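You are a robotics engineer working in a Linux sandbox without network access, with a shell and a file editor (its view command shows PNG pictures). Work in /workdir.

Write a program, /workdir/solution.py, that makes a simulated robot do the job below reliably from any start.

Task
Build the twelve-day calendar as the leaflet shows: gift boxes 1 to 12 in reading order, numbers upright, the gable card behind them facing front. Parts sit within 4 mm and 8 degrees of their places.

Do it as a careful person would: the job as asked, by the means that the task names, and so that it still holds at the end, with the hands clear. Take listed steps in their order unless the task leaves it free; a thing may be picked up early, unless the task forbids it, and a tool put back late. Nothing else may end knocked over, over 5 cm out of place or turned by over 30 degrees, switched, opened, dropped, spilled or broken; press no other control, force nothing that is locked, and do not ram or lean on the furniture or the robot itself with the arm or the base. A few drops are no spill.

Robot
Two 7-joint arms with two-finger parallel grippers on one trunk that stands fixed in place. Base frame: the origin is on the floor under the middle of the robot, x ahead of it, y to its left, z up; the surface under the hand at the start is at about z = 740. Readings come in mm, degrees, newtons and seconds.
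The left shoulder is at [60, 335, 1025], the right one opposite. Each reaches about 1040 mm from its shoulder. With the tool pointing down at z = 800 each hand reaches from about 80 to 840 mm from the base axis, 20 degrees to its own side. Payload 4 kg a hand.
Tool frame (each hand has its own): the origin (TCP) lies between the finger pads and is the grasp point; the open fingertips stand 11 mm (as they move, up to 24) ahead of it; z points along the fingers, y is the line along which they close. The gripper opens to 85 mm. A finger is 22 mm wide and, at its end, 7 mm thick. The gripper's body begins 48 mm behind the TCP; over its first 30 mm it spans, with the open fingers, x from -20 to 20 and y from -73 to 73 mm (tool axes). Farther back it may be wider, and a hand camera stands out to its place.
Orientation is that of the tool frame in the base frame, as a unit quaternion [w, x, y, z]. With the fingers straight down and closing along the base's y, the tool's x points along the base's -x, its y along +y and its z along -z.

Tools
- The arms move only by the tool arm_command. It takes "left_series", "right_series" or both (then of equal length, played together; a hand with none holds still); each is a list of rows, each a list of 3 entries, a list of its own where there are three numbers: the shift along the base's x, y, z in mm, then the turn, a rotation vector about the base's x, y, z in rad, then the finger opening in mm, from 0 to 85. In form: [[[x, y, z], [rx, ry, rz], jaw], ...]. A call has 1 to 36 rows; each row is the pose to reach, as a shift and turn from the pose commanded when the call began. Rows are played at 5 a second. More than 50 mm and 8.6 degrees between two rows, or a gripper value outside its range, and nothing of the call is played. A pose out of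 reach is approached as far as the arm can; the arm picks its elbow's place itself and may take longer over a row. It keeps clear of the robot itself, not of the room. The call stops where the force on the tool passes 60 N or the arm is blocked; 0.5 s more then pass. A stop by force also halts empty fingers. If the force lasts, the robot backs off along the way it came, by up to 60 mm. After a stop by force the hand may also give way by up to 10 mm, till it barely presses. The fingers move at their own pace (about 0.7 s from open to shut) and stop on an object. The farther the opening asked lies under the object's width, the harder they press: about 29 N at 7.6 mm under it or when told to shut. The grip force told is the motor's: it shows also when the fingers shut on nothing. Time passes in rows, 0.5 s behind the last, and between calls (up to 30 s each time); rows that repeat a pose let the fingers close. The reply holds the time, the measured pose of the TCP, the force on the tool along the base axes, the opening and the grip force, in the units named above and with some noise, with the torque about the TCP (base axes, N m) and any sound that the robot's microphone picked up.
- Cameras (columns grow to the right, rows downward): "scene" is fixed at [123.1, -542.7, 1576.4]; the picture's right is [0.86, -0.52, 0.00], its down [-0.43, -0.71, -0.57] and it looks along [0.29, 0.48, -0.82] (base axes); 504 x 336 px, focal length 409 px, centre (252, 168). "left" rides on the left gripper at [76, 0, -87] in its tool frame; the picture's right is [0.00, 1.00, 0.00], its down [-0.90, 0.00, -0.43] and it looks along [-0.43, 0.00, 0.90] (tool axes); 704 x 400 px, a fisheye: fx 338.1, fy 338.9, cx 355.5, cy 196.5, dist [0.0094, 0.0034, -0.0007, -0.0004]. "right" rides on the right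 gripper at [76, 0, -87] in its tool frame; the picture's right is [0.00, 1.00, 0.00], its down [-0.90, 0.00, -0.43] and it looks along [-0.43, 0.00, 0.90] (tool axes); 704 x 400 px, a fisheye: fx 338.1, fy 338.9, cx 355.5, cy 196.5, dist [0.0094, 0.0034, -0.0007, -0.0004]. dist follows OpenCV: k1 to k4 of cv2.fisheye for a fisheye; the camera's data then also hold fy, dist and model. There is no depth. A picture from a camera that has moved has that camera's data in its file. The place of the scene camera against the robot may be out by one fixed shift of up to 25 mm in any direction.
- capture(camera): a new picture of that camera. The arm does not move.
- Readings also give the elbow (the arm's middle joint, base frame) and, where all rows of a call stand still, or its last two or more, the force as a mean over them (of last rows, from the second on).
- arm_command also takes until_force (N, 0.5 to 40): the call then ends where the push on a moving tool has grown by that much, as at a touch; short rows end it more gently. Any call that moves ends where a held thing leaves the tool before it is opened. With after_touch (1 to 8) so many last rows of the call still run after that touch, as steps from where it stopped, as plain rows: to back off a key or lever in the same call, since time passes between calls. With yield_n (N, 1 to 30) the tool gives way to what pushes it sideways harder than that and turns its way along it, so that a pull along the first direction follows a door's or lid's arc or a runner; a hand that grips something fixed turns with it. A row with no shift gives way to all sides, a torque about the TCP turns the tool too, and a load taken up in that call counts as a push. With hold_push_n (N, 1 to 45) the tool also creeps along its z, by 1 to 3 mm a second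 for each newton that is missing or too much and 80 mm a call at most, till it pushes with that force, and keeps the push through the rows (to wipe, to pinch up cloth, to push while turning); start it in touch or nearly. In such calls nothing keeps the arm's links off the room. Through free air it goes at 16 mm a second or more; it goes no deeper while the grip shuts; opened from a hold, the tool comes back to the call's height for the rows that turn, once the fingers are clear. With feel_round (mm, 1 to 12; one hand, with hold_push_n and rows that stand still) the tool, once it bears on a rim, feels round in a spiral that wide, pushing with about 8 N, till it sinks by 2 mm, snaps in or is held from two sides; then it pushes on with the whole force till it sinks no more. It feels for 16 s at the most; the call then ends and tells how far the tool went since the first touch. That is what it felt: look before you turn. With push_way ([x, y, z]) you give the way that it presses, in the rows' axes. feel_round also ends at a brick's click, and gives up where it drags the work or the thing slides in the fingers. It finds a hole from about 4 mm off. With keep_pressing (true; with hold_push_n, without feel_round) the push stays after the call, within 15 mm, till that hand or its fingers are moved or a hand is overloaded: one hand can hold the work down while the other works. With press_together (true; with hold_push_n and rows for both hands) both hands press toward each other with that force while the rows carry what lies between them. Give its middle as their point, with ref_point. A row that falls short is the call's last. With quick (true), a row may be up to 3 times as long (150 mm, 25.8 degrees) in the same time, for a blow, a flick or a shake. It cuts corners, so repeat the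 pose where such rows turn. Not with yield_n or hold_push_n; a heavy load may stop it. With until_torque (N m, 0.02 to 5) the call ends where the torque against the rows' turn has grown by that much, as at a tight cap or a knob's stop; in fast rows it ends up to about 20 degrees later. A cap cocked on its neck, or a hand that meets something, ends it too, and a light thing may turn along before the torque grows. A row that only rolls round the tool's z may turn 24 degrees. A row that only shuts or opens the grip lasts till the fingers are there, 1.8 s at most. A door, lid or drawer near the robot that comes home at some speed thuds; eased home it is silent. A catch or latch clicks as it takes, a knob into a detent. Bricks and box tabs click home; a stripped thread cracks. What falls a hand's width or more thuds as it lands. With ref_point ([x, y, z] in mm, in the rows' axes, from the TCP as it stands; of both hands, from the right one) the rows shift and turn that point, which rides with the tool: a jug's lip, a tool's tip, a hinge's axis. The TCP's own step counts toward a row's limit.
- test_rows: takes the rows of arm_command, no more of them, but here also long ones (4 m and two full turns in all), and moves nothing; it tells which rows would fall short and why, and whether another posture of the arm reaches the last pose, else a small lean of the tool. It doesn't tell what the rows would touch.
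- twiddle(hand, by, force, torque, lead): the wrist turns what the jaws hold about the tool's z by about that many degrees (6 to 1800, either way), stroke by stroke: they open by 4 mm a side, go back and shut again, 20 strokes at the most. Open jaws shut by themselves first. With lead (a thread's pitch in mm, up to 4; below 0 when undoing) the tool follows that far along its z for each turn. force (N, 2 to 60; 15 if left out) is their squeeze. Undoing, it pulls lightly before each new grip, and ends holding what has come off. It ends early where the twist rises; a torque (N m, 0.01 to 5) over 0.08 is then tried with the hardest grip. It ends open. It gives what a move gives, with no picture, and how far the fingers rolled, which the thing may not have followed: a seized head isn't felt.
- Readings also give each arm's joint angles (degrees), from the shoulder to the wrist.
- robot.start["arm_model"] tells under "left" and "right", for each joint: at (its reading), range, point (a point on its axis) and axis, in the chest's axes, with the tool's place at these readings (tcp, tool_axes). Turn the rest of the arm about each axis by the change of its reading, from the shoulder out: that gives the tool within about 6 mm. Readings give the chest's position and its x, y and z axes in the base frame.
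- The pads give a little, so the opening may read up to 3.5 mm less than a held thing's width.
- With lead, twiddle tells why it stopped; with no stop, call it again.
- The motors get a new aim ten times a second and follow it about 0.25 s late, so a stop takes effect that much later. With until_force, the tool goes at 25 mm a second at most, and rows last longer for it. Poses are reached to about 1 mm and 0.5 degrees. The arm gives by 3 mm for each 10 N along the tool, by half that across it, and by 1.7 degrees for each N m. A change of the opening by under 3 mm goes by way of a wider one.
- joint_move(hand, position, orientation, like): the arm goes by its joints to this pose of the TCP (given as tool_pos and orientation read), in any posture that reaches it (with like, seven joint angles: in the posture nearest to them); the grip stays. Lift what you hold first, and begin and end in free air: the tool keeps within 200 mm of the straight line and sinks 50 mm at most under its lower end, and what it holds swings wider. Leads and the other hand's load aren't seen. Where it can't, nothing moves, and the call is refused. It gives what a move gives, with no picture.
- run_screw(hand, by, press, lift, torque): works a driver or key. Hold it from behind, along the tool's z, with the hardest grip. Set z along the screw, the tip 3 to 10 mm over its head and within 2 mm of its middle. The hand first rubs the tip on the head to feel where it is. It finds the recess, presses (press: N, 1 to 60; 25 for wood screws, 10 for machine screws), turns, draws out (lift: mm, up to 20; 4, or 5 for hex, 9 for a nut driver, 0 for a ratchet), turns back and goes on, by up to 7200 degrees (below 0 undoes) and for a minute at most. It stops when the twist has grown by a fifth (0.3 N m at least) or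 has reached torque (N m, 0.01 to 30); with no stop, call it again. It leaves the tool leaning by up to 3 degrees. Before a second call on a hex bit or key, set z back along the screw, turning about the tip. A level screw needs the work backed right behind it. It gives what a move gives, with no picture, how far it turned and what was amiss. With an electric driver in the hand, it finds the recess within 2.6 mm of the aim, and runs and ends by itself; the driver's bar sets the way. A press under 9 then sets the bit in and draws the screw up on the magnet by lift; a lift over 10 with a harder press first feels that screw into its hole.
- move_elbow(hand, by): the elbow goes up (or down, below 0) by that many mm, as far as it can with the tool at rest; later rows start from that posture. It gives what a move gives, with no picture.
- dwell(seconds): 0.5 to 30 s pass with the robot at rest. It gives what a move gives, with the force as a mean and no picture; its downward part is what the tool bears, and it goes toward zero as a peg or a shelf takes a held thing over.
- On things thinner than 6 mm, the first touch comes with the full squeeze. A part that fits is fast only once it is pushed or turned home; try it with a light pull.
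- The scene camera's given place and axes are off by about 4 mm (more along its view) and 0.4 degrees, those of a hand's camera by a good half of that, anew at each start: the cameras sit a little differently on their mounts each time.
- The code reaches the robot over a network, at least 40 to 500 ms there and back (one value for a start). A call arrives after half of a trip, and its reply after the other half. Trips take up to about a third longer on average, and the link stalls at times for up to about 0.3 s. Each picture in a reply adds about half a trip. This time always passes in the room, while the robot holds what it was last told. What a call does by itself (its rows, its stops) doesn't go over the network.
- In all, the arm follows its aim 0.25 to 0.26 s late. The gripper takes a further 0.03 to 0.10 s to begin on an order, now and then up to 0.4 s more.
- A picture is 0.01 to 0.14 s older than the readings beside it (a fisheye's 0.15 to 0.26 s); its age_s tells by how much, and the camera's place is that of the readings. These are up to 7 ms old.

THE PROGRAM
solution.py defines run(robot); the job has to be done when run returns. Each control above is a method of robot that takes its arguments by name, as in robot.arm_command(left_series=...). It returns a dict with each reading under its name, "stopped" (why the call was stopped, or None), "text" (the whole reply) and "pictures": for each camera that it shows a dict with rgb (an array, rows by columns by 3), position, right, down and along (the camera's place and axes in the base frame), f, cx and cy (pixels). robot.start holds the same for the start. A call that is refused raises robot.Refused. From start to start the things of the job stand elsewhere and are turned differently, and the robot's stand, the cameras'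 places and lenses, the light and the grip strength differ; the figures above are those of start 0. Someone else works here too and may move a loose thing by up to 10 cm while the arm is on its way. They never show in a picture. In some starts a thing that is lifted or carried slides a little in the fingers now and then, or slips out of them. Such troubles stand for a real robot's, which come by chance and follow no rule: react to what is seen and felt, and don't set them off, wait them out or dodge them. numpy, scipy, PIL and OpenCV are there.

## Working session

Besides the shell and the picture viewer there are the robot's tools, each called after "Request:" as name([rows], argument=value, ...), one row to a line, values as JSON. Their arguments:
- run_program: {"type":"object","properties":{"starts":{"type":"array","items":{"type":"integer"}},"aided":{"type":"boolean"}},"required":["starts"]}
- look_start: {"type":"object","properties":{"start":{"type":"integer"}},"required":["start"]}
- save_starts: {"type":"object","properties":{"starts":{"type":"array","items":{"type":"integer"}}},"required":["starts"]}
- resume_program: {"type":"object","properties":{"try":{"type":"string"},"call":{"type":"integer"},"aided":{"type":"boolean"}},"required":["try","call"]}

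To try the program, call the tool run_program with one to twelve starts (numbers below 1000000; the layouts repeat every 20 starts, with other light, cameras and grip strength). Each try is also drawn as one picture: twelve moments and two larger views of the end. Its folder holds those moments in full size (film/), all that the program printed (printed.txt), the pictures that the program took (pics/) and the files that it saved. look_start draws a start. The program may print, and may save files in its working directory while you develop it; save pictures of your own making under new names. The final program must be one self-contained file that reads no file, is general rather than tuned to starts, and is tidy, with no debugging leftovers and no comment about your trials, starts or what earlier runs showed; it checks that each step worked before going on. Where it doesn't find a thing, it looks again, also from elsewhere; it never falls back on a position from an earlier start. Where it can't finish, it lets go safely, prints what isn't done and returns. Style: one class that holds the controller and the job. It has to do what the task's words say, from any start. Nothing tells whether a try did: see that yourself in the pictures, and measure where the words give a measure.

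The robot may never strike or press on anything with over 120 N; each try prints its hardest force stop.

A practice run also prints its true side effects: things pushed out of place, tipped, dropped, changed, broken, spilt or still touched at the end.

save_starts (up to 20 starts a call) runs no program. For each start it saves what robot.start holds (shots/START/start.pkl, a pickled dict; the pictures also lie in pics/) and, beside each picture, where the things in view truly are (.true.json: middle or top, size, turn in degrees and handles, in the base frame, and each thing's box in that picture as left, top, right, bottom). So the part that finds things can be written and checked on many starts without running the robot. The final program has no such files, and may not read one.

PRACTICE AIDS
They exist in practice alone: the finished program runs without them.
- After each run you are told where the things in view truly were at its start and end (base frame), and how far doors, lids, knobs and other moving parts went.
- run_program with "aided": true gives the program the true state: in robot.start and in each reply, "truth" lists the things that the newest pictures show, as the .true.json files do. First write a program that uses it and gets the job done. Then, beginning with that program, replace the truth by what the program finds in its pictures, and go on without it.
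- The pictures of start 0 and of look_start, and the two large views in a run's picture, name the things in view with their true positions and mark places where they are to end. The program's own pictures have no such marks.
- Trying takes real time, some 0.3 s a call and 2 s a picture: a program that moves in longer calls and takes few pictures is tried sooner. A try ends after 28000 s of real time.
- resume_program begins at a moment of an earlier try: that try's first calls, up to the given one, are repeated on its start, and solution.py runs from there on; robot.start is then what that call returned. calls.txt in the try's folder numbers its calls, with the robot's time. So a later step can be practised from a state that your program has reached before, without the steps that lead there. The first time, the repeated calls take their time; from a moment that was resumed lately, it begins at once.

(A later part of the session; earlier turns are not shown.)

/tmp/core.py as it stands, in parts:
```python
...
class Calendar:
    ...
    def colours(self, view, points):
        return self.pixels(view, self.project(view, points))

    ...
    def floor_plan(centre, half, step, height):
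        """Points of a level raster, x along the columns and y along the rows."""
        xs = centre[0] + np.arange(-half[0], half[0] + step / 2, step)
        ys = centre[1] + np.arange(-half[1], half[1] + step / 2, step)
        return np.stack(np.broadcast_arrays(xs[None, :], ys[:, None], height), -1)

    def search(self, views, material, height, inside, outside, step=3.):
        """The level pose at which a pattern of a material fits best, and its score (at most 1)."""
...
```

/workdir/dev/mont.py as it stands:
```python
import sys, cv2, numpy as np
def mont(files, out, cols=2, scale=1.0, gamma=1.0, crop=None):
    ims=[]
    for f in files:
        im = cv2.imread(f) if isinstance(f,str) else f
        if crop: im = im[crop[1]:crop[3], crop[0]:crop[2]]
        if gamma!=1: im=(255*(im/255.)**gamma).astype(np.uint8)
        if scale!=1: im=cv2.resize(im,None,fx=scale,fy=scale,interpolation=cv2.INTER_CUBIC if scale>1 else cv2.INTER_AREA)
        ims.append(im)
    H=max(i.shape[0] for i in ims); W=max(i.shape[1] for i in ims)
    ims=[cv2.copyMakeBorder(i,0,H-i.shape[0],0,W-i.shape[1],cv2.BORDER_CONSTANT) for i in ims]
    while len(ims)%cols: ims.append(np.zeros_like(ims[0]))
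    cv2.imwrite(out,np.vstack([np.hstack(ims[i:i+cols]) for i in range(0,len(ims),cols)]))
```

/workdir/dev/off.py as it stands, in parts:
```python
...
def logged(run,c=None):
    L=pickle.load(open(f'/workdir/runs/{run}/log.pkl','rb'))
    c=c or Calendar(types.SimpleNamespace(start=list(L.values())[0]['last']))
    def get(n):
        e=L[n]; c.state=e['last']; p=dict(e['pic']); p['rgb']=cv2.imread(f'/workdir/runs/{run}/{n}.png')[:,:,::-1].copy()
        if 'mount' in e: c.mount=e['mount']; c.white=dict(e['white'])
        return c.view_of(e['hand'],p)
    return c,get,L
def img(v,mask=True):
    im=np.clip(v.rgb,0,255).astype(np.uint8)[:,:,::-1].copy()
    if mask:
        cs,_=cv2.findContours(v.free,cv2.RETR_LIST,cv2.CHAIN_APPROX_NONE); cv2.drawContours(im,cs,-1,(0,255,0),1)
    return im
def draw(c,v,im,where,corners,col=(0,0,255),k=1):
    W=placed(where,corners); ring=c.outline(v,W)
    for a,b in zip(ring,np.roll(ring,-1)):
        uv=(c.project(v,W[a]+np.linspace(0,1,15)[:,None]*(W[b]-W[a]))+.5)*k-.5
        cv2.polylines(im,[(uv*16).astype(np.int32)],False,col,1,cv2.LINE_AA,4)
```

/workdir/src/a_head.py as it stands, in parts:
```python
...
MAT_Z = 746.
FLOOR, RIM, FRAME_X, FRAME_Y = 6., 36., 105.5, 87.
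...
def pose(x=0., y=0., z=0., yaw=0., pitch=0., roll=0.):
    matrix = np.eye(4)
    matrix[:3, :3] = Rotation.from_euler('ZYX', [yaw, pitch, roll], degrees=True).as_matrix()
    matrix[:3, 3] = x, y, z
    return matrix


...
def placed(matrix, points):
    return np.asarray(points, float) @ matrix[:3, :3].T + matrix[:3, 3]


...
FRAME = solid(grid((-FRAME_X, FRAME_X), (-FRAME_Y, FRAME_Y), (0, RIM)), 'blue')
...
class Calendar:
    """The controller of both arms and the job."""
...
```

View /workdir/view/m.png

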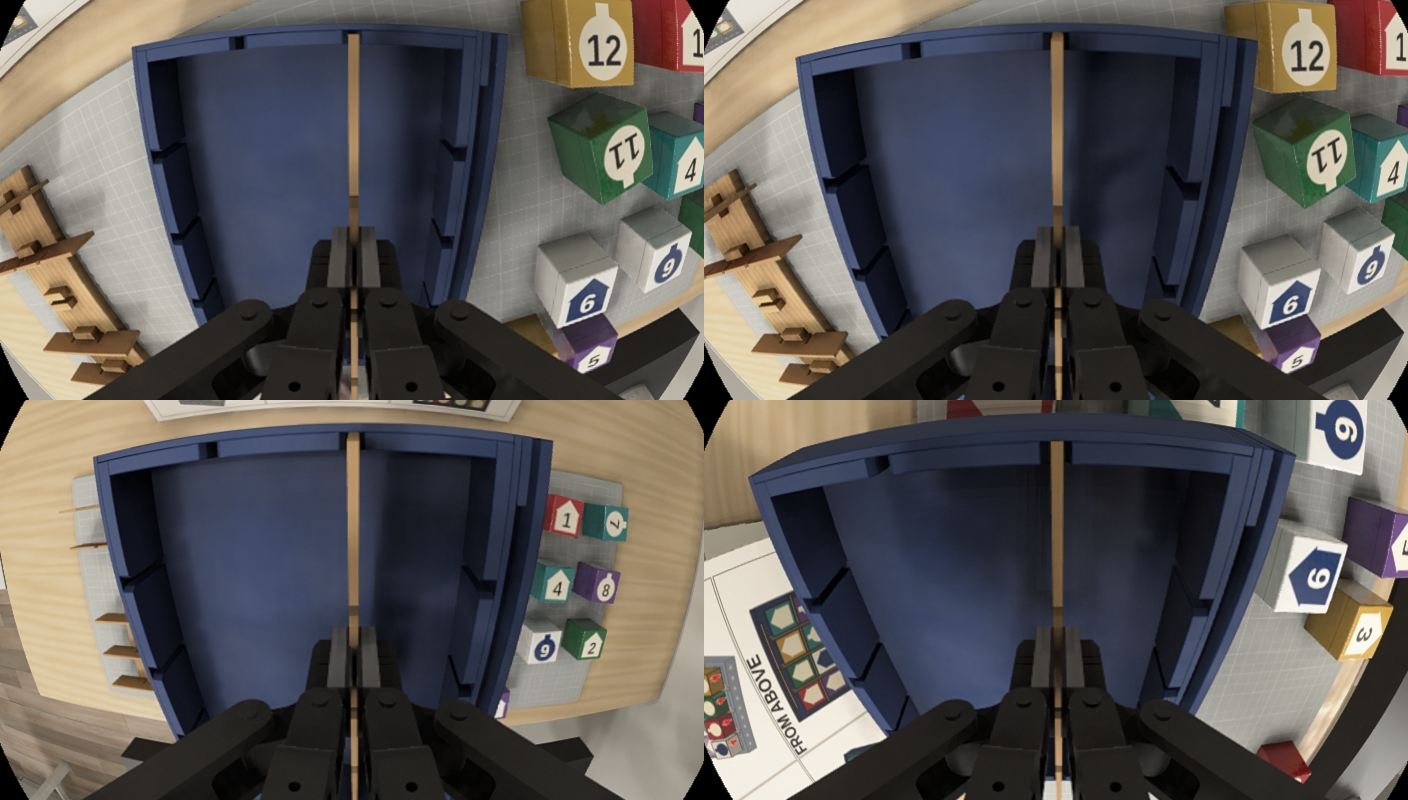

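```bash
cd /workdir; for s in 5 7 8; do echo == $s; tail -n 45 runs/011_start$s/out.txt | grep -v '^  File\|^    [a-z~^]\|^ *[~^]' | cut -c1-230; done
```

```text
== 5
#301 536s inserted -2.00 [-0.0 -0.9 0.1 -0.0 -0.1 -0.2] [0.5, 1.2, -0.4]
#305 540s       T placed gift box in hand [0.9 -0.4 -93.5] in frame [-73.0 -54.7 29.0] yaw 1.00 tilt 0 frame err [1.1 1.4 0.3]
#305 540s frame [-0.1 -0.3 0.0 0.2 0.0 0.0] 1.00
#305 540s placed [0.0 -0.1 0.0 -0.3 0.0 0.0] 1.00 [-0.0 0.0 0.0 -0.0 0.0 0.0]
#308 545s box 10 right [180.0 0.0] [0.6 -1.0 0.0 -0.2 0.0 0.0] [77.5 77.5]
#314 558s       T hover long divider in hand [-22.9 -25.1 -102.2] in frame [0.5 -30.0 21.0] yaw 0.00 tilt 0 frame err [1.0 1.1 0.5]
#314 558s held [-0.4 -0.3 -0.4 -0.1 -0.2 0.0] 1.01
#314 558s frame [-0.0 -0.4 0.0 0.0 0.0 0.0] 1.00
#317 563s inserted 12.23 [0.1 0.3 12.8 0.2 0.1 0.1] [1.1, 0.7, 0.1]
#321 567s       T placed long divider in hand [-22.4 -23.1 -102.6] in frame [0.5 -30.0 21.0] yaw 0.00 tilt 0 frame err [1.0 0.7 0.5]
#321 567s frame [0.4 -0.1 0.0 -0.0 0.0 0.0] 1.00
#321 567s placed [0.1 1.3 0.0 -0.4 0.0 0.0] 0.64 [-0.0 0.0 0.0 -0.0 0.0 0.0]
#327 580s box 10 left [-90.0 0.0] [-0.5 -0.5 0.0 -2.2 0.0 0.0] [77.5 59.0]
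#329 584s grip failed stopped in row 3 (left hand): the force on the tool changed by as much as was asked; the commanded pose now lies on the row's line, as far along as th 57.30
#334 589s box 10 left [-90.0 0.0] [-0.1 0.2 0.0 -0.6 0.0 0.0] [77.5 58.9]
#336 593s grip failed stopped in row 3 (left hand): the force on the tool changed by as much as was asked; the commanded pose now lies on the row's line, as far along as th 57.10
#341 598s box 10 left [-90.0 0.0] [0.1 -0.2 0.0 0.7 0.0 0.0] [77.5 59.1]
#343 602s grip failed stopped in row 3 (left hand): the force on the tool changed by as much as was asked; the commanded pose now lies on the row's line, as far along as th 57.20
#348 607s box 10 left [-90.0 0.0] [0.1 -0.1 0.0 -0.4 0.0 0.0] [77.5 59.1]
#350 611s grip failed stopped in row 3 (left hand): the force on the tool changed by as much as was asked; the commanded pose now lies on the row's line, as far along as th 57.20
#355 617s box 10 left [-90.0 0.0] [1.0 0.3 0.0 3.9 0.0 0.0] [77.5 60.3]
#357 620s grip failed stopped in row 3 (left hand): the force on the tool changed by as much as was asked; the commanded pose now lies on the row's line, as far along as th 57.30
#362 626s box 10 left [-90.0 0.0] [0.4 0.1 0.0 -0.1 0.0 0.0] [77.5 60.7]
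#364 630s grip failed stopped in row 3 (left hand): the force on the tool changed by as much as was asked; the commanded pose now lies on the row's line, as far along as th 57.30
#369 635s box 10 left [-90.0 0.0] [-0.2 -0.2 0.0 -0.2 0.0 0.0] [77.5 60.5]
#371 639s grip failed stopped in row 3 (left hand): the force on the tool changed by as much as was asked; the commanded pose now lies on the row's line, as far along as th 57.30
#376 645s box 10 left [-90.0 0.0] [-1.3 0.1 0.0 -3.3 0.0 0.0] [77.5 59.0]
#378 648s grip failed stopped in row 3 (left hand): the force on the tool changed by as much as was asked; the commanded pose now lies on the row's line, as far along as th 57.20
#383 654s box 10 left [-90.0 0.0] [1.2 -0.0 0.0 3.4 0.0 0.0] [77.5 60.4]
#385 658s grip failed stopped in row 3 (left hand): the force on the tool changed by as much as was asked; the commanded pose now lies on the row's line, as far along as th 57.30
Traceback (most recent call last):
RuntimeError: box 10 could not be set in

real time 862 s
== 7
#234 378s inserted 13.05 [-0.4 -0.6 12.5 0.1 0.2 -0.0] [-0.6, -0.1, -0.5]
#238 381s       T placed gift box in hand [-0.1 0.1 -94.4] in frame [-25.3 -7.1 29.0] yaw 0.00 tilt 0 frame err [-0.2 -0.7 -0.4]
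#238 381s frame [-0.3 0.5 0.0 0.0 0.0 0.0] 0.99
#238 381s placed [-0.3 -1.6 0.0 0.2 0.0 0.0] 1.00 [0.0 0.0 0.0 0.0 0.0 0.0]
#241 386s box 7 right [0.0 0.0] [0.1 0.5 0.0 -0.2 0.0 0.0] [77.5 77.5]
#247 395s       T hover gift box in hand [-0.5 0.1 -33.8] in frame [23.8 -6.8 90.0] yaw 0.00 tilt 0 frame err [-0.5 -0.2 -0.4]
#247 395s held [-0.2 0.9 0.7 -0.1 -0.4 -0.1] 1.00
#247 395s frame [0.0 0.3 0.0 -0.1 0.0 0.0] 1.00
#250 399s inserted 13.93 [-0.7 0.2 13.4 -0.1 0.3 -0.1] [-0.3, 0.2, -0.1]
#254 403s       T placed gift box in hand [-2.7 -0.9 -93.9] in frame [22.8 -6.8 29.0] yaw 0.00 tilt 0 frame err [-0.5 0.1 -0.5]
#254 403s frame [-0.6 -0.0 0.0 0.1 0.0 0.0] 0.99
#254 403s placed [-1.1 -0.1 0.0 -0.5 0.0 0.0] 1.00 [0.0 0.0 0.0 -0.0 0.0 0.0]
#257 406s box 8 right [0.0 0.0] [0.8 0.5 0.0 -0.1 0.0 0.0] [77.5 77.5]
#263 415s       T hover gift box in hand [0.1 -0.2 -34.1] in frame [71.8 -6.5 87.0] yaw -1.00 tilt 0 frame err [-1.1 0.0 -0.4]
#263 415s held [0.0 0.8 0.1 0.0 0.2 0.1] 1.00
#263 415s frame [0.8 0.5 0.0 0.0 0.0 0.0] 0.99
#266 419s inserted 13.50 [0.2 -0.4 14.2 -0.1 -0.2 0.2] [-1.0, -0.8, 0.0]
#270 423s       T placed gift box in hand [-0.5 -1.2 -94.2] in frame [72.8 -7.5 29.0] yaw 0.00 tilt 0 frame err [-0.3 0.6 -0.4]
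#270 423s frame [-0.6 -0.3 0.0 0.0 0.0 0.0] 0.99
#270 423s placed [-0.3 -0.7 0.0 0.8 0.0 0.0] 1.00 [0.0 -0.0 0.0 -0.0 0.0 0.0]
#273 430s box not there 9
#278 439s box not there 9
#283 448s box not there 9
#288 457s box not there 9
#293 466s box not there 9
#298 475s box not there 9
#303 484s box not there 9
#308 493s box not there 9
#313 502s box not there 9
#318 511s box not there 9
Traceback (most recent call last):
RuntimeError: box 9 could not be set in

real time 688 s
== 8
#180 325s inserted -2.00 [-0.3 1.0 31.0 -0.2 -0.1 -0.1] [0.0, 0.2, 0.7]
#183 328s       T hover gift box in hand [2.2 -0.1 -33.5] in frame [48.7 42.2 88.0] yaw 0.00 tilt 0 frame err [22.9 0.3 0.1]
#183 328s held [0.0 0.0 -0.0 -0.1 -0.0 -0.0] 1.00
#183 328s frame [10.7 -0.0 0.0 0.0 0.0 0.0] 1.00
#185 330s       T hover gift box in hand [1.5 -0.4 -33.7] in frame [57.7 42.0 90.0] yaw 0.00 tilt 0 frame err [33.6 0.3 0.1]
#185 330s held [-1.8 -0.1 2.2 0.3 1.8 0.3] 0.98
#185 330s frame [-0.2 -0.1 0.0 -0.0 0.0 0.0] 0.97
#188 334s inserted -2.00 [-0.3 0.3 33.5 -0.2 -0.2 -0.1] [-0.8, 0.5, 1.2]
#191 337s       T hover gift box in hand [2.0 -0.2 -33.8] in frame [60.8 43.9 86.0] yaw 0.00 tilt 2 frame err [33.4 0.2 0.1]
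#191 337s held [1.8 0.1 -2.1 -0.2 -1.8 -0.2] 1.01
#191 337s frame [1.4 0.2 0.0 -0.0 0.0 0.0] 0.97
#195 342s inserted -2.00 [1.4 1.1 30.9 0.1 -0.0 -0.0] [0.4, -0.1, 0.5]
#198 345s       T hover gift box in hand [2.0 -0.2 -33.3] in frame [59.8 43.0 88.0] yaw 0.00 tilt 0 frame err [34.8 0.4 0.1]
#198 345s held [-2.3 -0.2 2.9 0.2 2.3 0.2] 0.93
#198 345s frame [5.2 -0.1 0.0 -0.0 0.0 0.0] 0.97
#202 350s inserted -2.00 [-0.5 -1.6 34.4 0.1 0.6 0.2] [0.5, 0.5, 0.6]
#205 353s       T hover gift box in hand [1.9 0.1 -33.7] in frame [67.8 43.8 86.0] yaw 0.00 tilt 2 frame err [40.0 0.3 0.1]
#205 353s held [2.5 0.2 -2.8 -0.2 -2.3 -0.2] 1.01
#205 353s frame [10.8 0.1 0.0 0.0 0.0 0.0] 0.94
#208 356s       T hover gift box in hand [2.1 -0.2 -33.9] in frame [74.8 42.7 88.0] yaw 0.00 tilt 0 frame err [50.8 0.5 0.1]
#208 356s held [0.0 0.0 0.0 -0.0 -0.0 -0.0] 1.00
#208 356s frame [0.6 -0.2 0.0 -0.0 0.0 0.0] 0.92
#214 364s inserted -2.00 [1.2 0.1 31.0 0.1 -0.1 -0.1] [-0.3, 0.0, -0.4]
#217 366s       T hover gift box in hand [2.1 0.4 -33.2] in frame [76.8 42.7 88.0] yaw 0.00 tilt 1 frame err [51.3 0.3 0.1]
#217 366s held [-0.0 -0.0 0.0 0.0 -0.0 -0.0] 1.00
#217 366s frame [2.1 0.2 0.0 0.0 0.0 0.0] 0.92
#222 373s inserted -2.00 [-0.5 1.6 31.0 0.0 -0.3 -0.1] [-0.6, -0.1, 0.6]
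Traceback (most recent call last):
RuntimeError: box 3 does not go into its place

real time 495 s
```

```bash
cd /workdir; grep -n "frame \[" runs/011_start8/out.txt | cut -c1-100 | head -30; cat > dev/t12.py <<'E'
from off import *
Calendar.note=lambda s,*a:None
ims=[]
for a in sys.argv[1:]:
    run,n=a.split(':')
    c,get,L=logged(run); v=get(n); e=L[n]
    im=img(v); draw(c,v,im,e['frame'],FRAME.corners)
    fr=[t for t in e['truth'] if 'frame' in t['name']]
    if fr: draw(c,v,im,pose(*fr[0]['centre'][:2],MAT_Z,fr[0]['yaw']),FRAME.corners,(255,255,0))
    cv2.putText(im,a,(5,390),0,.6,(0,255,255),2)
    ims.append(im)
mont(ims,'/workdir/view/m.png',2,1,.7)
E
cd dev; python3 t12.py 011_start10:p055 011_start8:p177 011_start8:p183 011_start5:p321 011_start7:p273 011_start5:p327
```

```text
1:#6 21s find frame [622.0 26.1 746.0 91.3 0.0 0.0] 0.57
5:#36 83s       T hover long divider in hand [25.0 -0.3 -23.6] in frame [1.3 18.0 71.0] yaw 0.00 til
7:#36 83s frame [-0.4 0.1 0.0 -0.1 0.0 0.0] 0.97
10:#46 100s       T released long divider in hand [-1.4 -3.7 -66.7] in frame [-0.7 19.0 21.0] yaw 0.
12:#57 120s       T hover long divider in hand [65.9 -0.4 -26.6] in frame [1.5 -28.0 74.0] yaw 0.00 
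14:#57 120s frame [-0.4 0.9 0.0 0.1 0.0 0.0] 0.80
17:#66 136s       T released long divider in hand [-1.1 -2.1 -67.1] in frame [-0.5 -31.0 21.0] yaw 0
19:#77 157s       T hover short divider in hand [1.4 -0.6 -24.3] in frame [-49.1 -7.1 72.0] yaw -90.
21:#77 157s frame [0.0 -0.9 0.0 -0.0 0.0 0.0] 0.96
24:#86 173s       T released short divider in hand [-1.0 -2.9 -67.2] in frame [-49.1 -5.1 21.0] yaw 
26:#97 193s       T hover short divider in hand [0.6 0.4 -23.1] in frame [-1.1 -5.0 71.0] yaw -90.00
28:#97 193s frame [-0.3 0.8 0.0 -0.2 0.0 0.0] 0.99
31:#106 208s       T released short divider in hand [0.9 -4.6 -69.2] in frame [-0.1 -5.0 21.0] yaw -
33:#117 229s       T hover short divider in hand [0.2 -0.3 -25.0] in frame [48.9 -6.9 69.0] yaw -90.
35:#117 229s frame [0.3 0.5 0.0 -0.0 0.0 0.0] 0.97
38:#125 243s       T released short divider in hand [-0.0 -1.0 -67.8] in frame [48.9 -5.9 21.0] yaw 
40:#137 266s       T hover gift box in hand [2.5 -0.1 -32.7] in frame [-72.3 43.3 90.0] yaw -1.00 ti
42:#137 266s frame [0.9 0.7 0.0 0.5 0.0 0.0] 1.00
44:#145 276s       T placed gift box in hand [14.2 0.3 -90.8] in frame [-75.3 42.3 29.0] yaw 0.00 ti
45:#145 276s frame [0.1 0.2 0.0 0.1 0.0 0.0] 0.98
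48:#154 292s       T hover gift box in hand [1.2 0.4 -33.9] in frame [-25.2 44.4 92.0] yaw 0.00 tilt
50:#154 292s frame [0.0 -1.2 0.0 0.0 0.0 0.0] 1.04
52:#164 304s       T placed gift box in hand [13.7 0.0 -91.7] in frame [-25.3 41.4 29.0] yaw 0.00 ti
53:#164 304s frame [-0.3 0.3 0.0 -0.0 0.0 0.0] 1.02
56:#173 318s       T hover gift box in hand [2.6 -0.2 -33.3] in frame [23.7 42.6 90.0] yaw 0.00 tilt
58:#173 318s frame [10.4 0.1 0.0 -0.2 0.0 0.0] 1.00
59:#175 320s       T hover gift box in hand [1.6 0.4 -33.5] in frame [34.7 42.4 88.0] yaw 0.00 tilt 
61:#175 320s frame [11.1 0.2 0.0 0.0 0.0 0.0] 1.00
62:#177 321s       T hover gift box in hand [2.1 -0.5 -33.3] in frame [45.8 43.2 88.0] yaw 0.00 tilt
64:#177 321s frame [1.4 -0.0 0.0 0.0 0.0 0.0] 1.00
```

View /workdir/view/m.png

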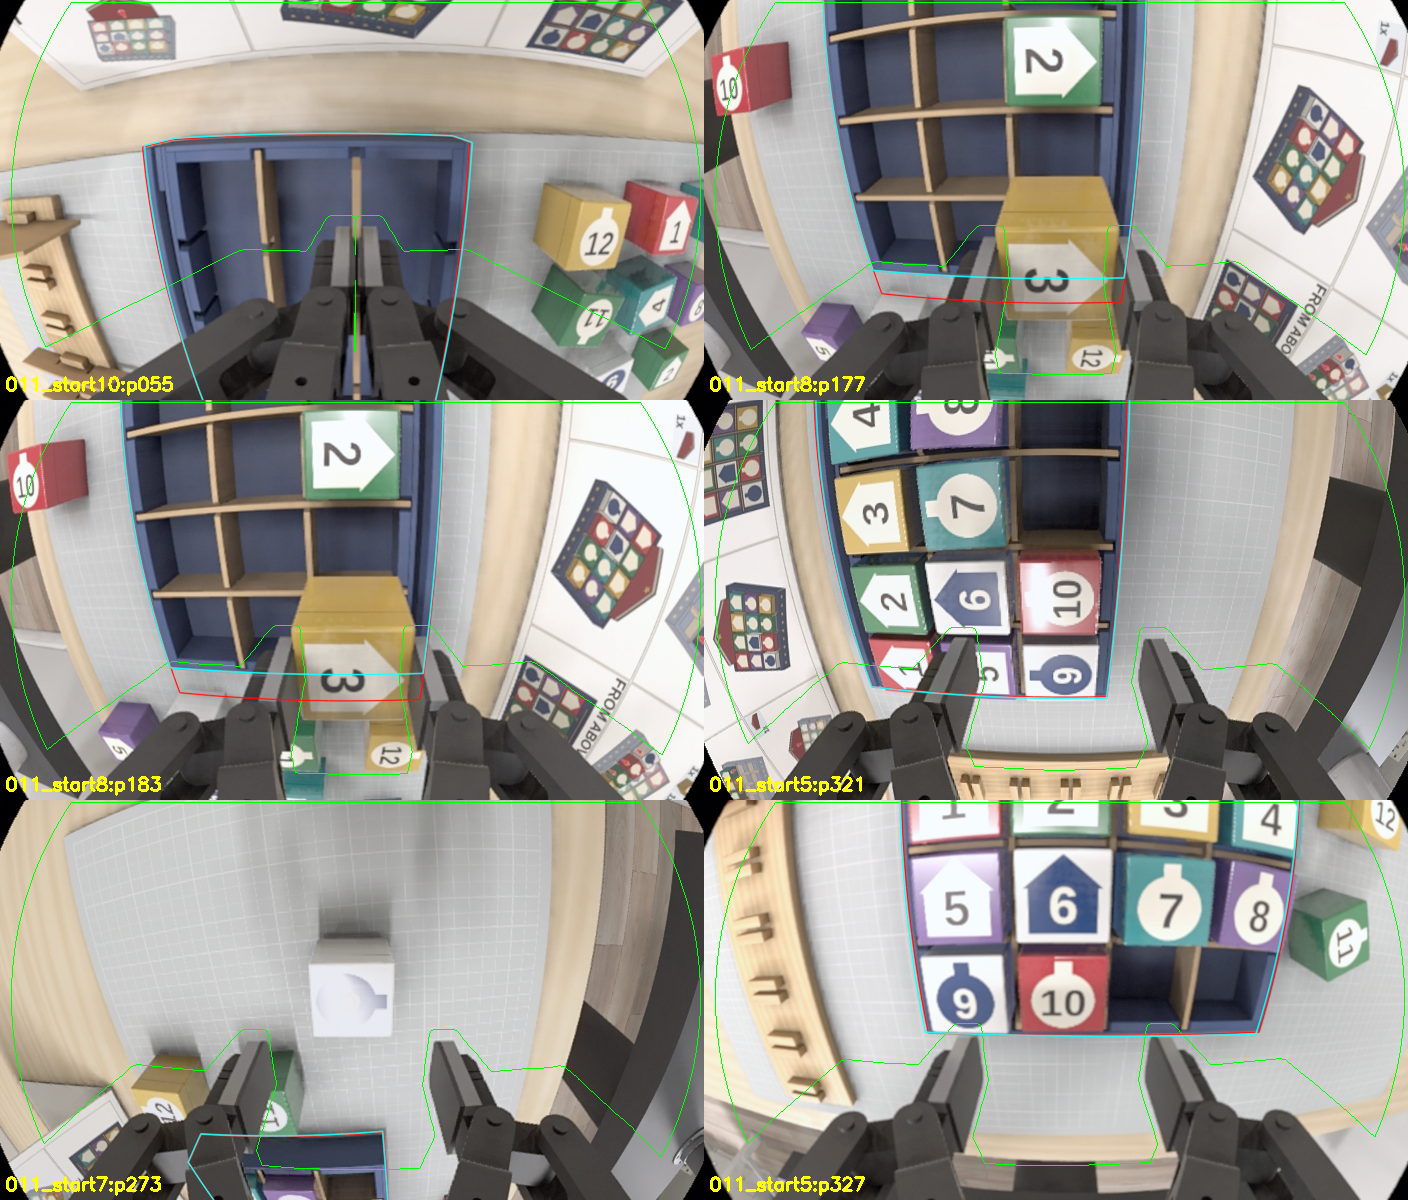

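```bash
cd /workdir/runs; echo "--- plates"; for r in 009_start0 010_* 011_*; do awk -v r=$r '/T hover (long|short|gable)/ && !/box/ {h=$0; sub(/.*T hover /,"",h)} /inserted \[/ {i=$0; sub(/.*inserted /,"",i); printf "%s %s | ins %s\n", r, h, i} /pressed/ {if ($4>1.5||$4<-1.5) print "      pressed",$4}' $r/out.txt; done | sed 's/ divider in hand//; s/in frame //; s/frame err/fe/; s/\.00//; s/_start/s/' | cut -c1-150
```

```text
--- plates
010s1 long [25.0 0.0 -24.0] [1.3 18.0 72.0] yaw 0 tilt 0 fe [0.7 0.2 -0.1] | ins [-0.4 -0.7 -0.2 -0.1 -0.2 -0.0]
010s1 long [69.1 0.7 -25.7] [-0.6 -32.0 70.0] yaw 0 tilt 1 fe [0.1 0.1 -0.2] | ins [-0.1 -0.0 -0.0 0.2 0.1 0.1]
010s1 short [-0.0 -0.2 -23.7] [-50.1 -6.1 71.0] yaw -90 tilt 0 fe [-0.9 0.1 -0.1] | ins [-0.6 0.2 -0.1 0.2 -0.0 0.2]
010s1 short [-2.2 -0.3 -23.8] [0.9 -4.0 70.0] yaw -90 tilt 0 fe [0.5 0.2 -0.0] | ins [-0.5 0.1 26.8 0.0 -0.3 -0.1]
010s1 short [-1.7 0.3 -23.7] [0.9 -6.0 71.0] yaw -90 tilt 0 fe [1.1 -0.1 -0.3] | ins [-0.5 0.2 -0.1 0.1 -0.0 0.1]
010s2 long [24.0 0.1 -22.6] [-2.0 19.0 70.0] yaw 0 tilt 0 fe [-1.1 -0.8 0.4] | ins [0.3 0.1 0.2 -0.0 -0.1 0.1]
010s2 long [67.6 -0.6 -26.0] [-0.0 -31.0 71.0] yaw 0 tilt 0 fe [-1.0 0.1 0.4] | ins [0.1 0.9 27.5 -0.1 0.0 -0.0]
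010s2 long [67.6 0.2 -26.6] [-1.0 -31.0 71.0] yaw 0 tilt 0 fe [-1.6 -0.4 0.4] | ins [0.2 -0.5 0.0 -0.1 -0.1 0.2]
010s2 short [0.7 -0.4 -25.4] [-52.0 -8.0 71.0] yaw -89 tilt 0 fe [-0.8 0.2 0.4] | ins [-0.3 0.9 0.2 0.0 -0.1 -0.2]
010s2 short [0.8 -0.1 -23.3] [1.0 -7.0 73.0] yaw -90 tilt 0 fe [-0.2 -0.3 0.3] | ins [0.3 -0.7 -0.0 0.2 0.0 0.1]
010s2 short [-1.1 -0.0 -23.7] [50.0 -6.0 70.0] yaw -89 tilt 0 fe [0.6 0.5 0.5] | ins [-0.3 0.0 -0.1 -0.1 -0.0 0.2]
010s3 long [24.2 0.0 -24.6] [-1.0 17.7 72.0] yaw -180 tilt 0 fe [0.1 -1.3 -0.3] | ins [-1.0 0.5 0.1 -0.0 0.0 -0.1]
010s3 long [68.1 0.3 -15.0] [-0.5 -28.6 71.0] yaw -180 tilt 0 fe [0.4 -0.3 -0.3] | ins [0.2 0.5 -0.1 0.1 0.0 0.2]
010s3 short [0.1 -0.3 -23.9] [-48.2 -4.3 71.0] yaw 90 tilt 0 fe [0.5 0.2 -0.2] | ins [-0.5 0.2 0.0 0.0 0.1 -0.1]
010s3 short [0.4 -0.3 -27.8] [1.3 -7.5 68.0] yaw 90 tilt 0 fe [0.2 -0.6 -0.2] | ins [0.4 0.1 30.9 -0.1 -0.2 0.2]
010s3 short [-0.2 0.5 -28.1] [-0.8 -8.0 67.0] yaw 90 tilt 0 fe [-0.2 -1.2 -0.0] | ins [0.0 0.2 29.9 -0.1 0.1 -0.1]
010s3 short [0.3 0.3 -29.0] [-0.6 -7.0 67.0] yaw 90 tilt 1 fe [-0.2 -1.0 0.0] | ins [0.3 -0.3 4.1 -0.2 -0.3 -0.3]
010s3 short [0.2 0.0 -22.2] [49.4 -8.3 71.0] yaw 90 tilt 0 fe [-0.1 -1.0 0.0] | ins [-0.4 0.5 -0.3 0.1 -0.1 0.1]
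011s10 long [25.1 -0.3 -24.6] [1.0 21.0 71.0] yaw -180 tilt 0 fe [-0.3 1.0 0.3] | ins [0.7 1.0 -0.2 0.1 -0.0 0.3]
011s10 long [67.4 -0.2 -14.8] [-1.0 -30.0 70.0] yaw -180 tilt 0 fe [-0.4 0.8 0.4] | ins [-0.9 0.5 4.3 0.1 -0.3 0.3]
      pressed 17.55
      pressed 18.23
011s11 long [25.7 0.6 -23.0] [0.7 19.0 71.0] yaw -1 tilt 0 fe [1.0 -0.6 -0.4] | ins [-0.5 -0.5 -0.3 0.0 0.0 -0.0]
011s11 long [68.1 0.4 -27.0] [2.4 -30.3 70.0] yaw 0 tilt 0 fe [0.5 0.5 -0.5] | ins [-0.9 -0.2 -0.1 0.0 -0.1 0.2]
011s11 short [-0.6 -0.4 -25.1] [-49.5 -3.7 72.0] yaw -91 tilt 0 fe [0.3 0.5 -0.5] | ins [-0.2 1.6 0.1 0.1 0.0 -0.0]
011s11 short [-0.6 0.0 -23.6] [-0.6 -7.0 72.0] yaw -91 tilt 0 fe [-1.1 -0.2 -0.5] | ins [-0.8 0.5 -0.0 -0.0 -0.1 0.2]
011s11 short [1.4 -0.5 -25.2] [48.6 -6.3 71.0] yaw 89 tilt 0 fe [-0.3 -0.3 -0.3] | ins [-0.6 -0.2 -0.1 -0.1 0.0 0.1]
011s11 gable card in hand [1.3 0.3 -49.8] [0.6 76.2 120.0] yaw -1 tilt 0 fe [1.1 -0.7 -0.5] | ins [0.1 0.3 0.1 -0.2 0.0 0.0]
011s4 long [24.5 0.2 -24.8] [2.7 19.5 70.0] yaw 0 tilt 0 fe [0.8 0.1 -0.0] | ins [0.1 0.3 13.7 -0.1 -0.1 -0.1]
011s5 long [25.9 0.0 -23.5] [-0.7 18.0 73.0] yaw 0 tilt 0 fe [-0.0 0.6 0.4] | ins [0.4 1.0 24.7 -0.1 -0.4 -0.2]
011s5 long [25.9 0.6 -23.6] [0.3 18.0 71.0] yaw 0 tilt 0 fe [-0.3 -0.6 0.4] | ins [0.0 -0.1 0.7 0.0 0.7 0.1]
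011s5 long [69.5 0.7 -26.8] [-0.5 -31.0 72.0] yaw 0 tilt 0 fe [-0.8 -0.1 0.1] | ins [-0.8 0.7 -0.3 0.0 0.2 0.3]
011s5 short [-1.2 0.0 -24.4] [-49.1 -5.1 72.0] yaw -90 tilt 0 fe [-0.4 0.1 0.3] | ins [-0.6 -0.1 -0.1 -0.1 -0.0 -0.1]
011s5 short [-0.9 -0.4 -24.6] [1.8 -6.1 71.0] yaw -90 tilt 0 fe [0.8 0.9 -0.4] | ins [-1.5 -0.6 0.3 0.0 -0.2 0.1]
011s5 short [-1.4 -0.2 -24.8] [48.9 -4.9 70.0] yaw -89 tilt 0 fe [0.9 -0.1 0.6] | ins [0.1 0.0 0.1 -0.1 -0.0 0.1]
011s6 long [25.3 0.5 -24.1] [0.3 19.0 72.0] yaw -0 tilt 0 fe [0.0 0.6 0.2] | ins [0.2 0.7 0.1 0.1 -0.1 0.1]
011s6 long [67.1 -0.5 -25.5] [-0.5 -30.0 71.0] yaw -1 tilt 0 fe [0.0 0.3 -0.8] | ins [-0.2 0.2 0.0 -0.0 0.0 -0.0]
011s6 short [0.5 1.0 -24.0] [-50.0 -2.9 71.0] yaw -91 tilt 0 fe [-0.4 0.8 -0.6] | ins [0.3 0.9 0.3 -0.3 -0.0 0.1]
011s6 short [0.2 0.5 -24.0] [-2.9 -7.1 73.0] yaw -91 tilt 0 fe [-1.5 0.4 -0.5] | ins [-0.2 0.7 17.3 -0.1 0.2 -0.2]
011s6 short [-0.7 -0.1 -24.4] [0.1 -6.0 71.0] yaw -90 tilt 8 fe [-0.2 0.1 -0.7] | ins [-1.0 0.1 2.1 0.2 -0.1 -0.1]
011s6 short [-0.2 -0.3 -25.6] [48.1 -6.2 69.0] yaw -90 tilt 0 fe [0.2 0.6 -0.5] | ins [0.3 -0.4 -0.1 0.2 0.1 -0.1]
011s6 gable card in hand [0.6 0.2 -50.0] [0.7 77.0 119.0] yaw 0 tilt 0 fe [-0.1 0.2 -0.3] | ins [0.3 -0.4 -0.2 0.1 -0.1 0.1]
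011s7 long [24.7 -0.1 -23.3] [0.7 19.0 70.0] yaw 0 tilt 0 fe [-1.2 -0.2 -0.2] | ins [-0.0 0.0 0.1 -0.1 -0.0 0.2]
011s7 long [68.4 0.2 -26.9] [-2.0 -29.9 71.0] yaw 0 tilt 0 fe [-1.0 -0.0 -0.2] | ins [0.1 0.3 0.0 0.1 0.0 -0.0]
011s7 short [-1.4 -0.5 -23.9] [-50.2 -5.3 71.0] yaw -90 tilt 0 fe [-1.6 0.3 -0.3] | ins [0.4 -0.1 0.2 0.1 0.0 -0.2]
011s7 short [0.5 -0.4 -24.6] [0.7 -8.0 70.0] yaw -90 tilt 0 fe [0.4 0.1 -0.1] | ins [-0.4 -0.2 0.0 -0.1 -0.1 -0.0]
011s7 short [-0.5 -0.6 -23.5] [48.8 -6.7 70.0] yaw 90 tilt 0 fe [0.6 0.2 -0.1] | ins [1.1 -0.7 0.0 0.1 0.0 -0.1]
011s8 long [25.0 -0.3 -23.6] [1.3 18.0 71.0] yaw 0 tilt 0 fe [-0.9 0.6 -0.1] | ins [0.0 0.8 -0.0 -0.0 -0.1 0.1]
011s8 long [65.9 -0.4 -26.6] [1.5 -28.0 74.0] yaw 0 tilt 0 fe [-1.3 -0.3 -0.1] | ins [-1.0 -0.4 -0.1 -0.1 -0.1 0.4]
011s8 short [1.4 -0.6 -24.3] [-49.1 -7.1 72.0] yaw -90 tilt 0 fe [-0.7 0.6 -0.1] | ins [-1.3 0.7 -0.1 -0.2 -0.0 0.1]
011s8 short [0.6 0.4 -23.1] [-1.1 -5.0 71.0] yaw -90 tilt 0 fe [-0.6 -0.3 -0.1] | ins [0.1 1.2 0.1 -0.1 0.0 0.1]
011s8 short [0.2 -0.3 -25.0] [48.9 -6.9 69.0] yaw -90 tilt 0 fe [-0.9 0.5 -0.3] | ins [-0.9 0.0 -0.1 0.0 0.0 -0.2]
011s9 long [24.9 -0.1 -23.1] [0.7 19.0 71.0] yaw -180 tilt 0 fe [-0.1 0.4 -0.2] | ins [-0.0 0.7 0.0 0.1 -0.1 0.1]
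011s9 long [67.7 -0.1 -27.9] [-0.0 -30.0 73.0] yaw -180 tilt 0 fe [-0.3 0.7 -0.2] | ins [1.3 -0.8 4.1 -0.2 -0.6 0.1]
      pressed 10.60
011s9 short [1.7 -0.0 -24.0] [-52.2 -5.2 72.0] yaw -90 tilt 0 fe [0.6 -0.3 -0.0] | ins [-0.0 2.4 0.1 -0.1 -0.0 0.2]
      pressed -4.71
011s9 short [-0.3 -0.1 -24.7] [-4.3 -7.9 70.0] yaw -90 tilt 0 fe [-2.8 0.5 0.0] | ins [-1.6 0.1 -0.2 0.2 0.0 -0.0]
011s9 short [-2.1 -0.2 -24.5] [47.8 -7.7 72.0] yaw -90 tilt 0 fe [-1.2 -1.1 0.0] | ins [1.0 -0.7 -0.1 0.2 -0.1 0.1]
      pressed -5.40
011s9 gable card in hand [1.0 -0.2 -49.4] [1.7 76.0 118.0] yaw 0 tilt 0 fe [-1.2 0.5 0.1] | ins [1.4 0.1 0.3 -0.0 0.0 -0.4]
```

```bash
cd /workdir/runs; python3 - <<'E'
import re,glob
for r in sorted(glob.glob('01[01]_*')):
    for l in open(r+'/out.txt'):
        m=re.search(r'box (\d+) (left|right) \[.*?\] \[(.*?)\]',l)
        if m:
            o=[float(x) for x in m[3].split()]
            if max(abs(o[0]),abs(o[1]))>6 or abs(o[3])>6: print(r,l.strip())
        m=re.search(r'racked \[(.*?)\]',l)
        if m:
            o=[float(x) for x in m[1].split()]
            if max(abs(o[0]),abs(o[1]))>2: print(r,l.strip())
        m=re.search(r'T hover gift box in hand \[(.*?)\].*tilt (\d+)',l)
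        if m:
            o=[float(x) for x in m[1].split()]
            if abs(o[2]+33.7)>2 or abs(o[0])>3.2 or int(m[2])>2: print(r,l.strip()[:120])
        if 'not there' in l and 'start7' not in r or 'LOST' in l or '!!' in l and 'left the' in l: print(r,l.strip()[:200])
E
```

```text
010_start1 #28 62s racked [-2.4 0.9 0.0 0.3 0.0 0.0] 0.58
010_start1 !! #110 arm_command stopped in row 1 (left hand): the held thing left the tool; the commanded pose is now the measured one
010_start1 #111 188s LOST [468.9 376.6 822.0 -89.0 -0.0 0.2]
010_start2 #168 309s       T hover gift box in hand [2.9 -0.3 -36.9] in frame [-26.0 45.0 87.0] yaw 0.00 tilt 1 frame err [-0.6 -1.
010_start2 #177 319s       T hover gift box in hand [3.4 0.3 -35.9] in frame [-26.0 39.0 85.0] yaw 1.00 tilt 3 frame err [-1.3 -1.2
010_start2 #186 329s       T hover gift box in hand [3.3 -0.4 -35.9] in frame [-26.0 40.0 85.0] yaw 0.00 tilt 3 frame err [-1.0 -0.
010_start2 !! #274 arm_command stopped in row 7 (right hand): the held thing left the tool; the commanded pose is now the measured one
010_start2 #276 471s       T hover gift box in hand [82.1 45.6 -116.9] in frame [322.0 67.0 23.0] yaw 107.00 tilt 0 frame err [-1.2
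010_start2 #276 471s LOST [663.7 -152.4 885.4 -105.0 -0.2 0.3]
010_start3 #221 446s box 5 right [0.0 0.0] [11.2 1.6 -18.9 0.7 -8.6 0.8] [73.0 57.9]
010_start3 #235 472s box 5 right [180.0 0.0] [-6.4 -0.4 0.0 -1.7 0.0 0.0] [57.9 72.6]
010_start3 #242 487s box 5 right [0.0 0.0] [6.8 0.3 0.0 1.5 0.0 0.0] [72.7 58.2]
011_start11 #321 487s       T hover gift box in hand [-47.7 -0.4 -92.4] in frame [74.6 -7.5 29.0] yaw 1.00 tilt 0 frame err [1.1 -0.
011_start5 #130 261s box not there 1
011_start5 #194 370s       T hover gift box in hand [-1.3 0.5 -29.5] in frame [26.8 44.5 96.0] yaw 1.00 tilt 0 frame err [0.5 0.8 0
011_start6 #268 418s box not there 9
011_start6 #297 455s       T hover gift box in hand [-3.7 -48.0 -95.9] in frame [-73.1 -54.3 29.0] yaw 0.00 tilt 0 frame err [0.6 0
011_start6 #315 476s       T hover gift box in hand [-47.2 0.0 -93.5] in frame [25.1 -6.6 29.0] yaw -1.00 tilt 0 frame err [-0.1 0.
011_start6 #331 497s       T hover gift box in hand [1.2 48.6 -94.7] in frame [74.1 -5.7 29.0] yaw 0.00 tilt 0 frame err [0.2 0.1 -
011_start7 #221 362s box 6 right [0.0 0.0] [-40.8 -56.2 0.0 1.6 0.0 0.0] [77.5 77.5]
011_start9 #163 263s box not there 2
011_start9 #168 271s box not there 2
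011_start9 #325 469s       T hover gift box in hand [-45.7 2.4 -97.5] in frame [-23.3 -7.2 29.0] yaw 1.00 tilt 0 frame err [-0.2 0.
011_start9 #361 512s       T hover gift box in hand [-1.9 -49.5 -95.1] in frame [74.9 -4.6 29.0] yaw -1.00 tilt 0 frame err [-0.5 1
011_start9 #373 527s racked [2.1 -0.1 0.0 -0.4 0.0 0.0] 0.89
```

```bash
cd /workdir/runs; for r in 011_*; do echo $r $(grep -E 'inserted -?[0-9]' $r/out.txt | awk '{gsub(/[\[\]]/,""); printf "%s ", ($7>18? "STOP"$7 : ".")}') $(grep -E 's placed' $r/out.txt | awk '{gsub(/[\[\]]/,""); printf "%s ", $10}'); done; grep -B3 -A1 '^#194' 011_start5/out.txt | cut -c1-170 | head -8; cd ../dev; python3 t12.py 011_start5:p130 011_start6:p268 011_start9:p163 011_start9:p168 011_start7:p221 011_start9:p077
```

```text
011_start10
011_start11 . . . . . . . . . . . . 1.00 1.00 0.92 0.92 1.00 1.00 1.00 1.00 1.00 1.00 1.00 1.00
011_start4
011_start5 . . . . . . . . . . . 1.00 1.00 0.70 0.86 1.00 1.00 1.00 1.00 1.00 1.00 0.64
011_start6 . . . . . . . . . . . . 1.00 1.00 0.94 1.00 1.00 1.00 1.00 1.00 1.00 1.00 1.00 1.00
011_start7 . . . . . . . . 1.00 1.00 0.81 1.00 1.00 1.00 1.00 1.00
011_start8 . . STOP31.0 STOP33.5 STOP30.9 STOP34.4 STOP31.0 STOP31.0 1.00 1.00
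011_start9 . STOP30.4 . . . . . . . . . . . 1.00 0.92 0.92 1.00 1.00 1.00 1.00 1.00 0.87 1.00 1.00 1.00
#182 347s frame [-0.1 0.2 0.0 0.0 0.0 0.0] 1.00
#182 347s placed [1.6 0.6 0.0 0.3 0.0 0.0] 0.70 [0.0 0.0 0.0 0.0 0.0 0.0]
#188 362s box 3 left [180.0 0.0] [-4.1 -0.3 0.0 0.3 0.0 0.0] [77.5 21.6]
#194 370s       T hover gift box in hand [-1.3 0.5 -29.5] in frame [26.8 44.5 96.0] yaw 1.00 tilt 0 frame err [0.5 0.8 0.5]
#194 370s held [2.2 -0.8 7.6 0.1 0.4 -0.4] 0.96
#194 370s frame [-0.1 0.2 0.0 0.1 0.0 0.0] 0.99
#198 377s inserted -2.00 [0.7 -0.2 2.0 0.1 0.0 -0.1] [-0.6, 0.6, 0.0]Traceback (most recent call last):
  File "/workdir/dev/t12.py", line 6, in <module>
    c,get,L=logged(run); v=get(n); e=L[n]
                           ~~~^^^
  File "/workdir/dev/off.py", line 17, in get
    e=L[n]; c.state=e['last']; p=dict(e['pic']); p['rgb']=cv2.imread(f'/workdir/runs/{run}/{n}.png')[:,:,::-1].copy()
      ~^^^
KeyError: 'p077'
```

View /workdir/view/m.png

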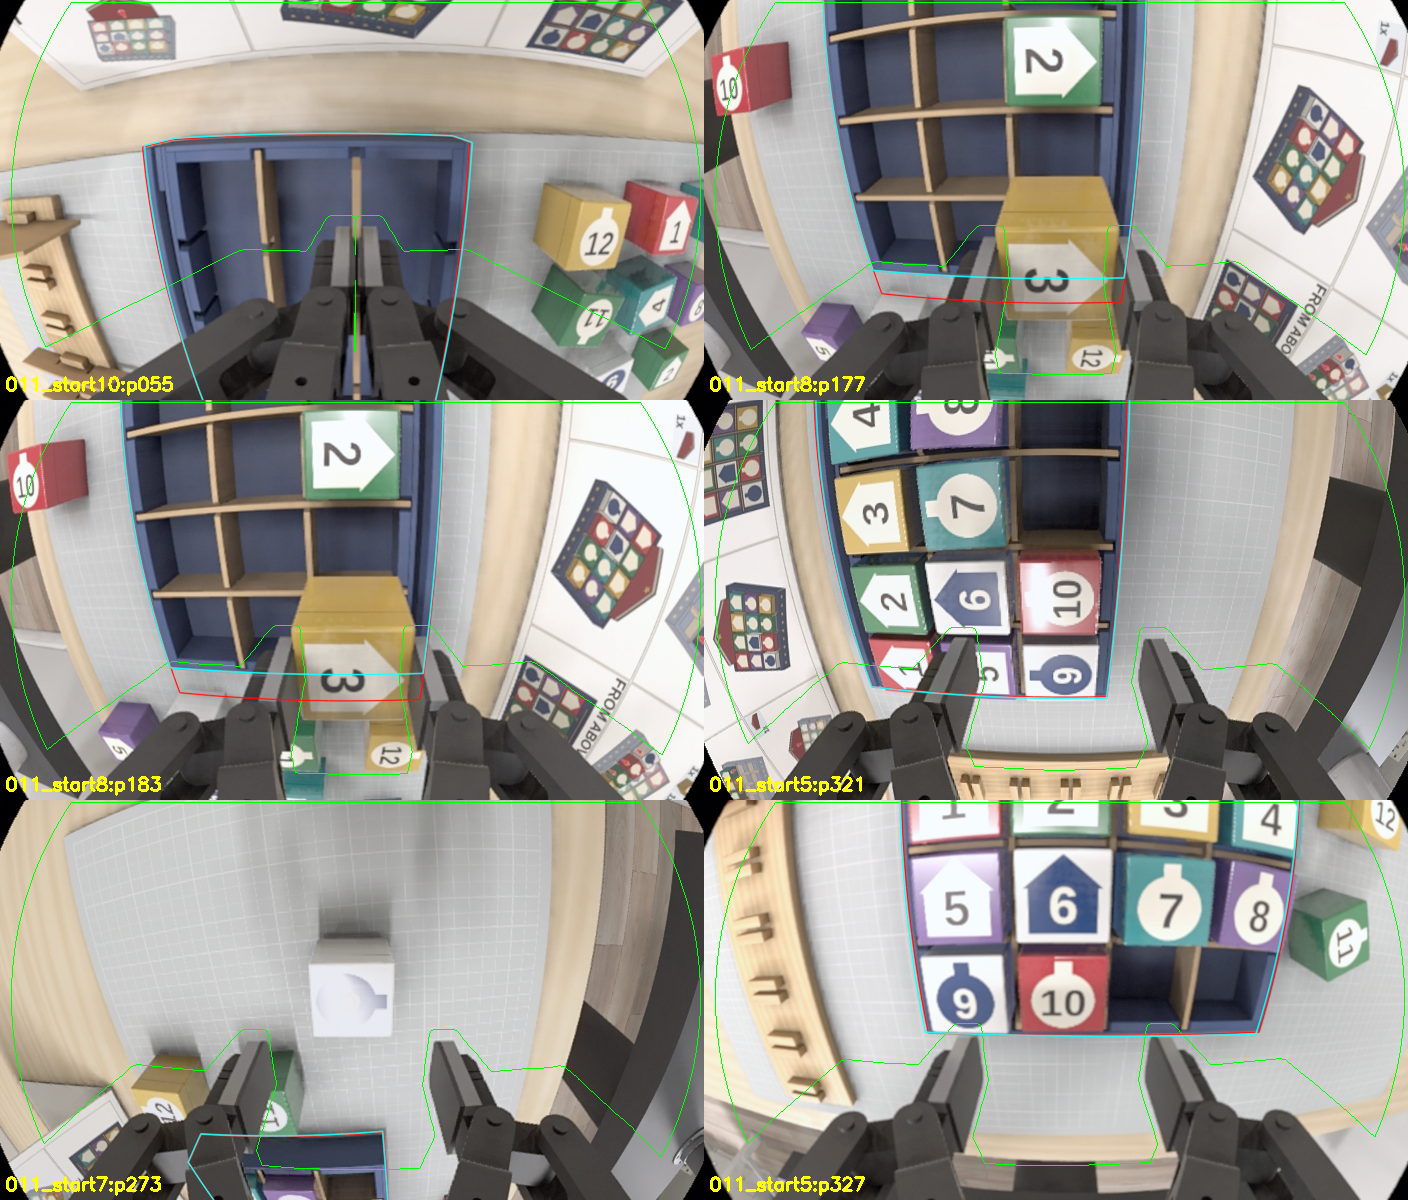

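```bash
cd /workdir/dev; python3 t12.py 011_start5:p130 011_start6:p268 011_start9:p163 011_start9:p168 && python3 -c "
import cv2; im=cv2.imread('/workdir/view/m.png'); cv2.imwrite('/workdir/view/m.png',cv2.resize(im,None,fx=.75,fy=.75,interpolation=cv2.INTER_AREA))"
```

```text
(no output)
```

View /workdir/view/m.png

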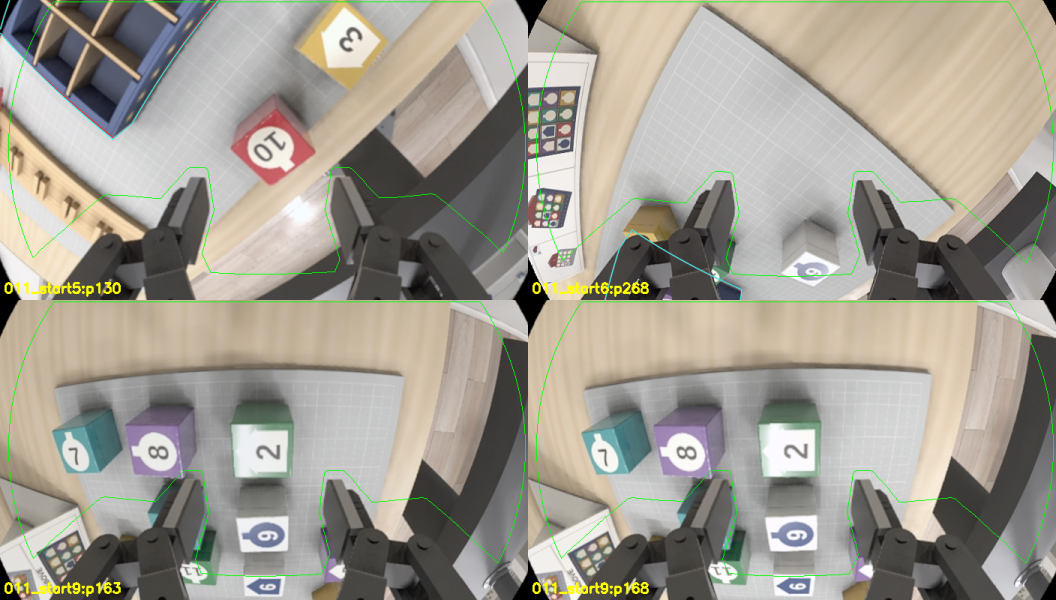

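```bash
cd /workdir/dev; cat > t13.py <<'E'
from off import *
Calendar.note=lambda s,*a:None
ims=[]
for a in sys.argv[1:]:
    run,n=a.split(':')
    c,get,L=logged(run); v=get(n); e=L[n]; F=L[list(L)[list(L).index(n)+1]]['frame']
    if int(n[1:])<27: F=L['p028']['frame']; v.eye=v.given@pose(*L['p028']['mount'][v.hand])
    plan=c.floor_plan((0,0),(115,95),1/3,RIM)[::-1]
    col,seen=c.colours(v,placed(F,plan)); im=np.clip(col*seen[...,None],0,255).astype(np.uint8)[:,:,::-1].copy()
    im=(255*np.clip(im/150.,0,1)**.8).astype(np.uint8)
    for x in range(-110,111,10): cv2.line(im,(int((x+115)*3),0),(int((x+115)*3),8 if x%50 else 16),(0,255,255))
    for y in range(-90,91,10): cv2.line(im,(0,int((95-y)*3)),(8 if y%50 else 16,int((95-y)*3)),(0,255,255))
    ims.append(im)
mont(ims,'/workdir/view/m.png',2,1)
E
python3 t13.py 011_start4:p021 011_start4:p036 011_start10:p055 011_start8:p117
```

```text
Traceback (most recent call last):
  File "/workdir/dev/t13.py", line 6, in <module>
    c,get,L=logged(run); v=get(n); e=L[n]; F=L[list(L)[list(L).index(n)+1]]['frame']
                                               ~~~~~~~^^^^^^^^^^^^^^^^^^^^
IndexError: list index out of range
```

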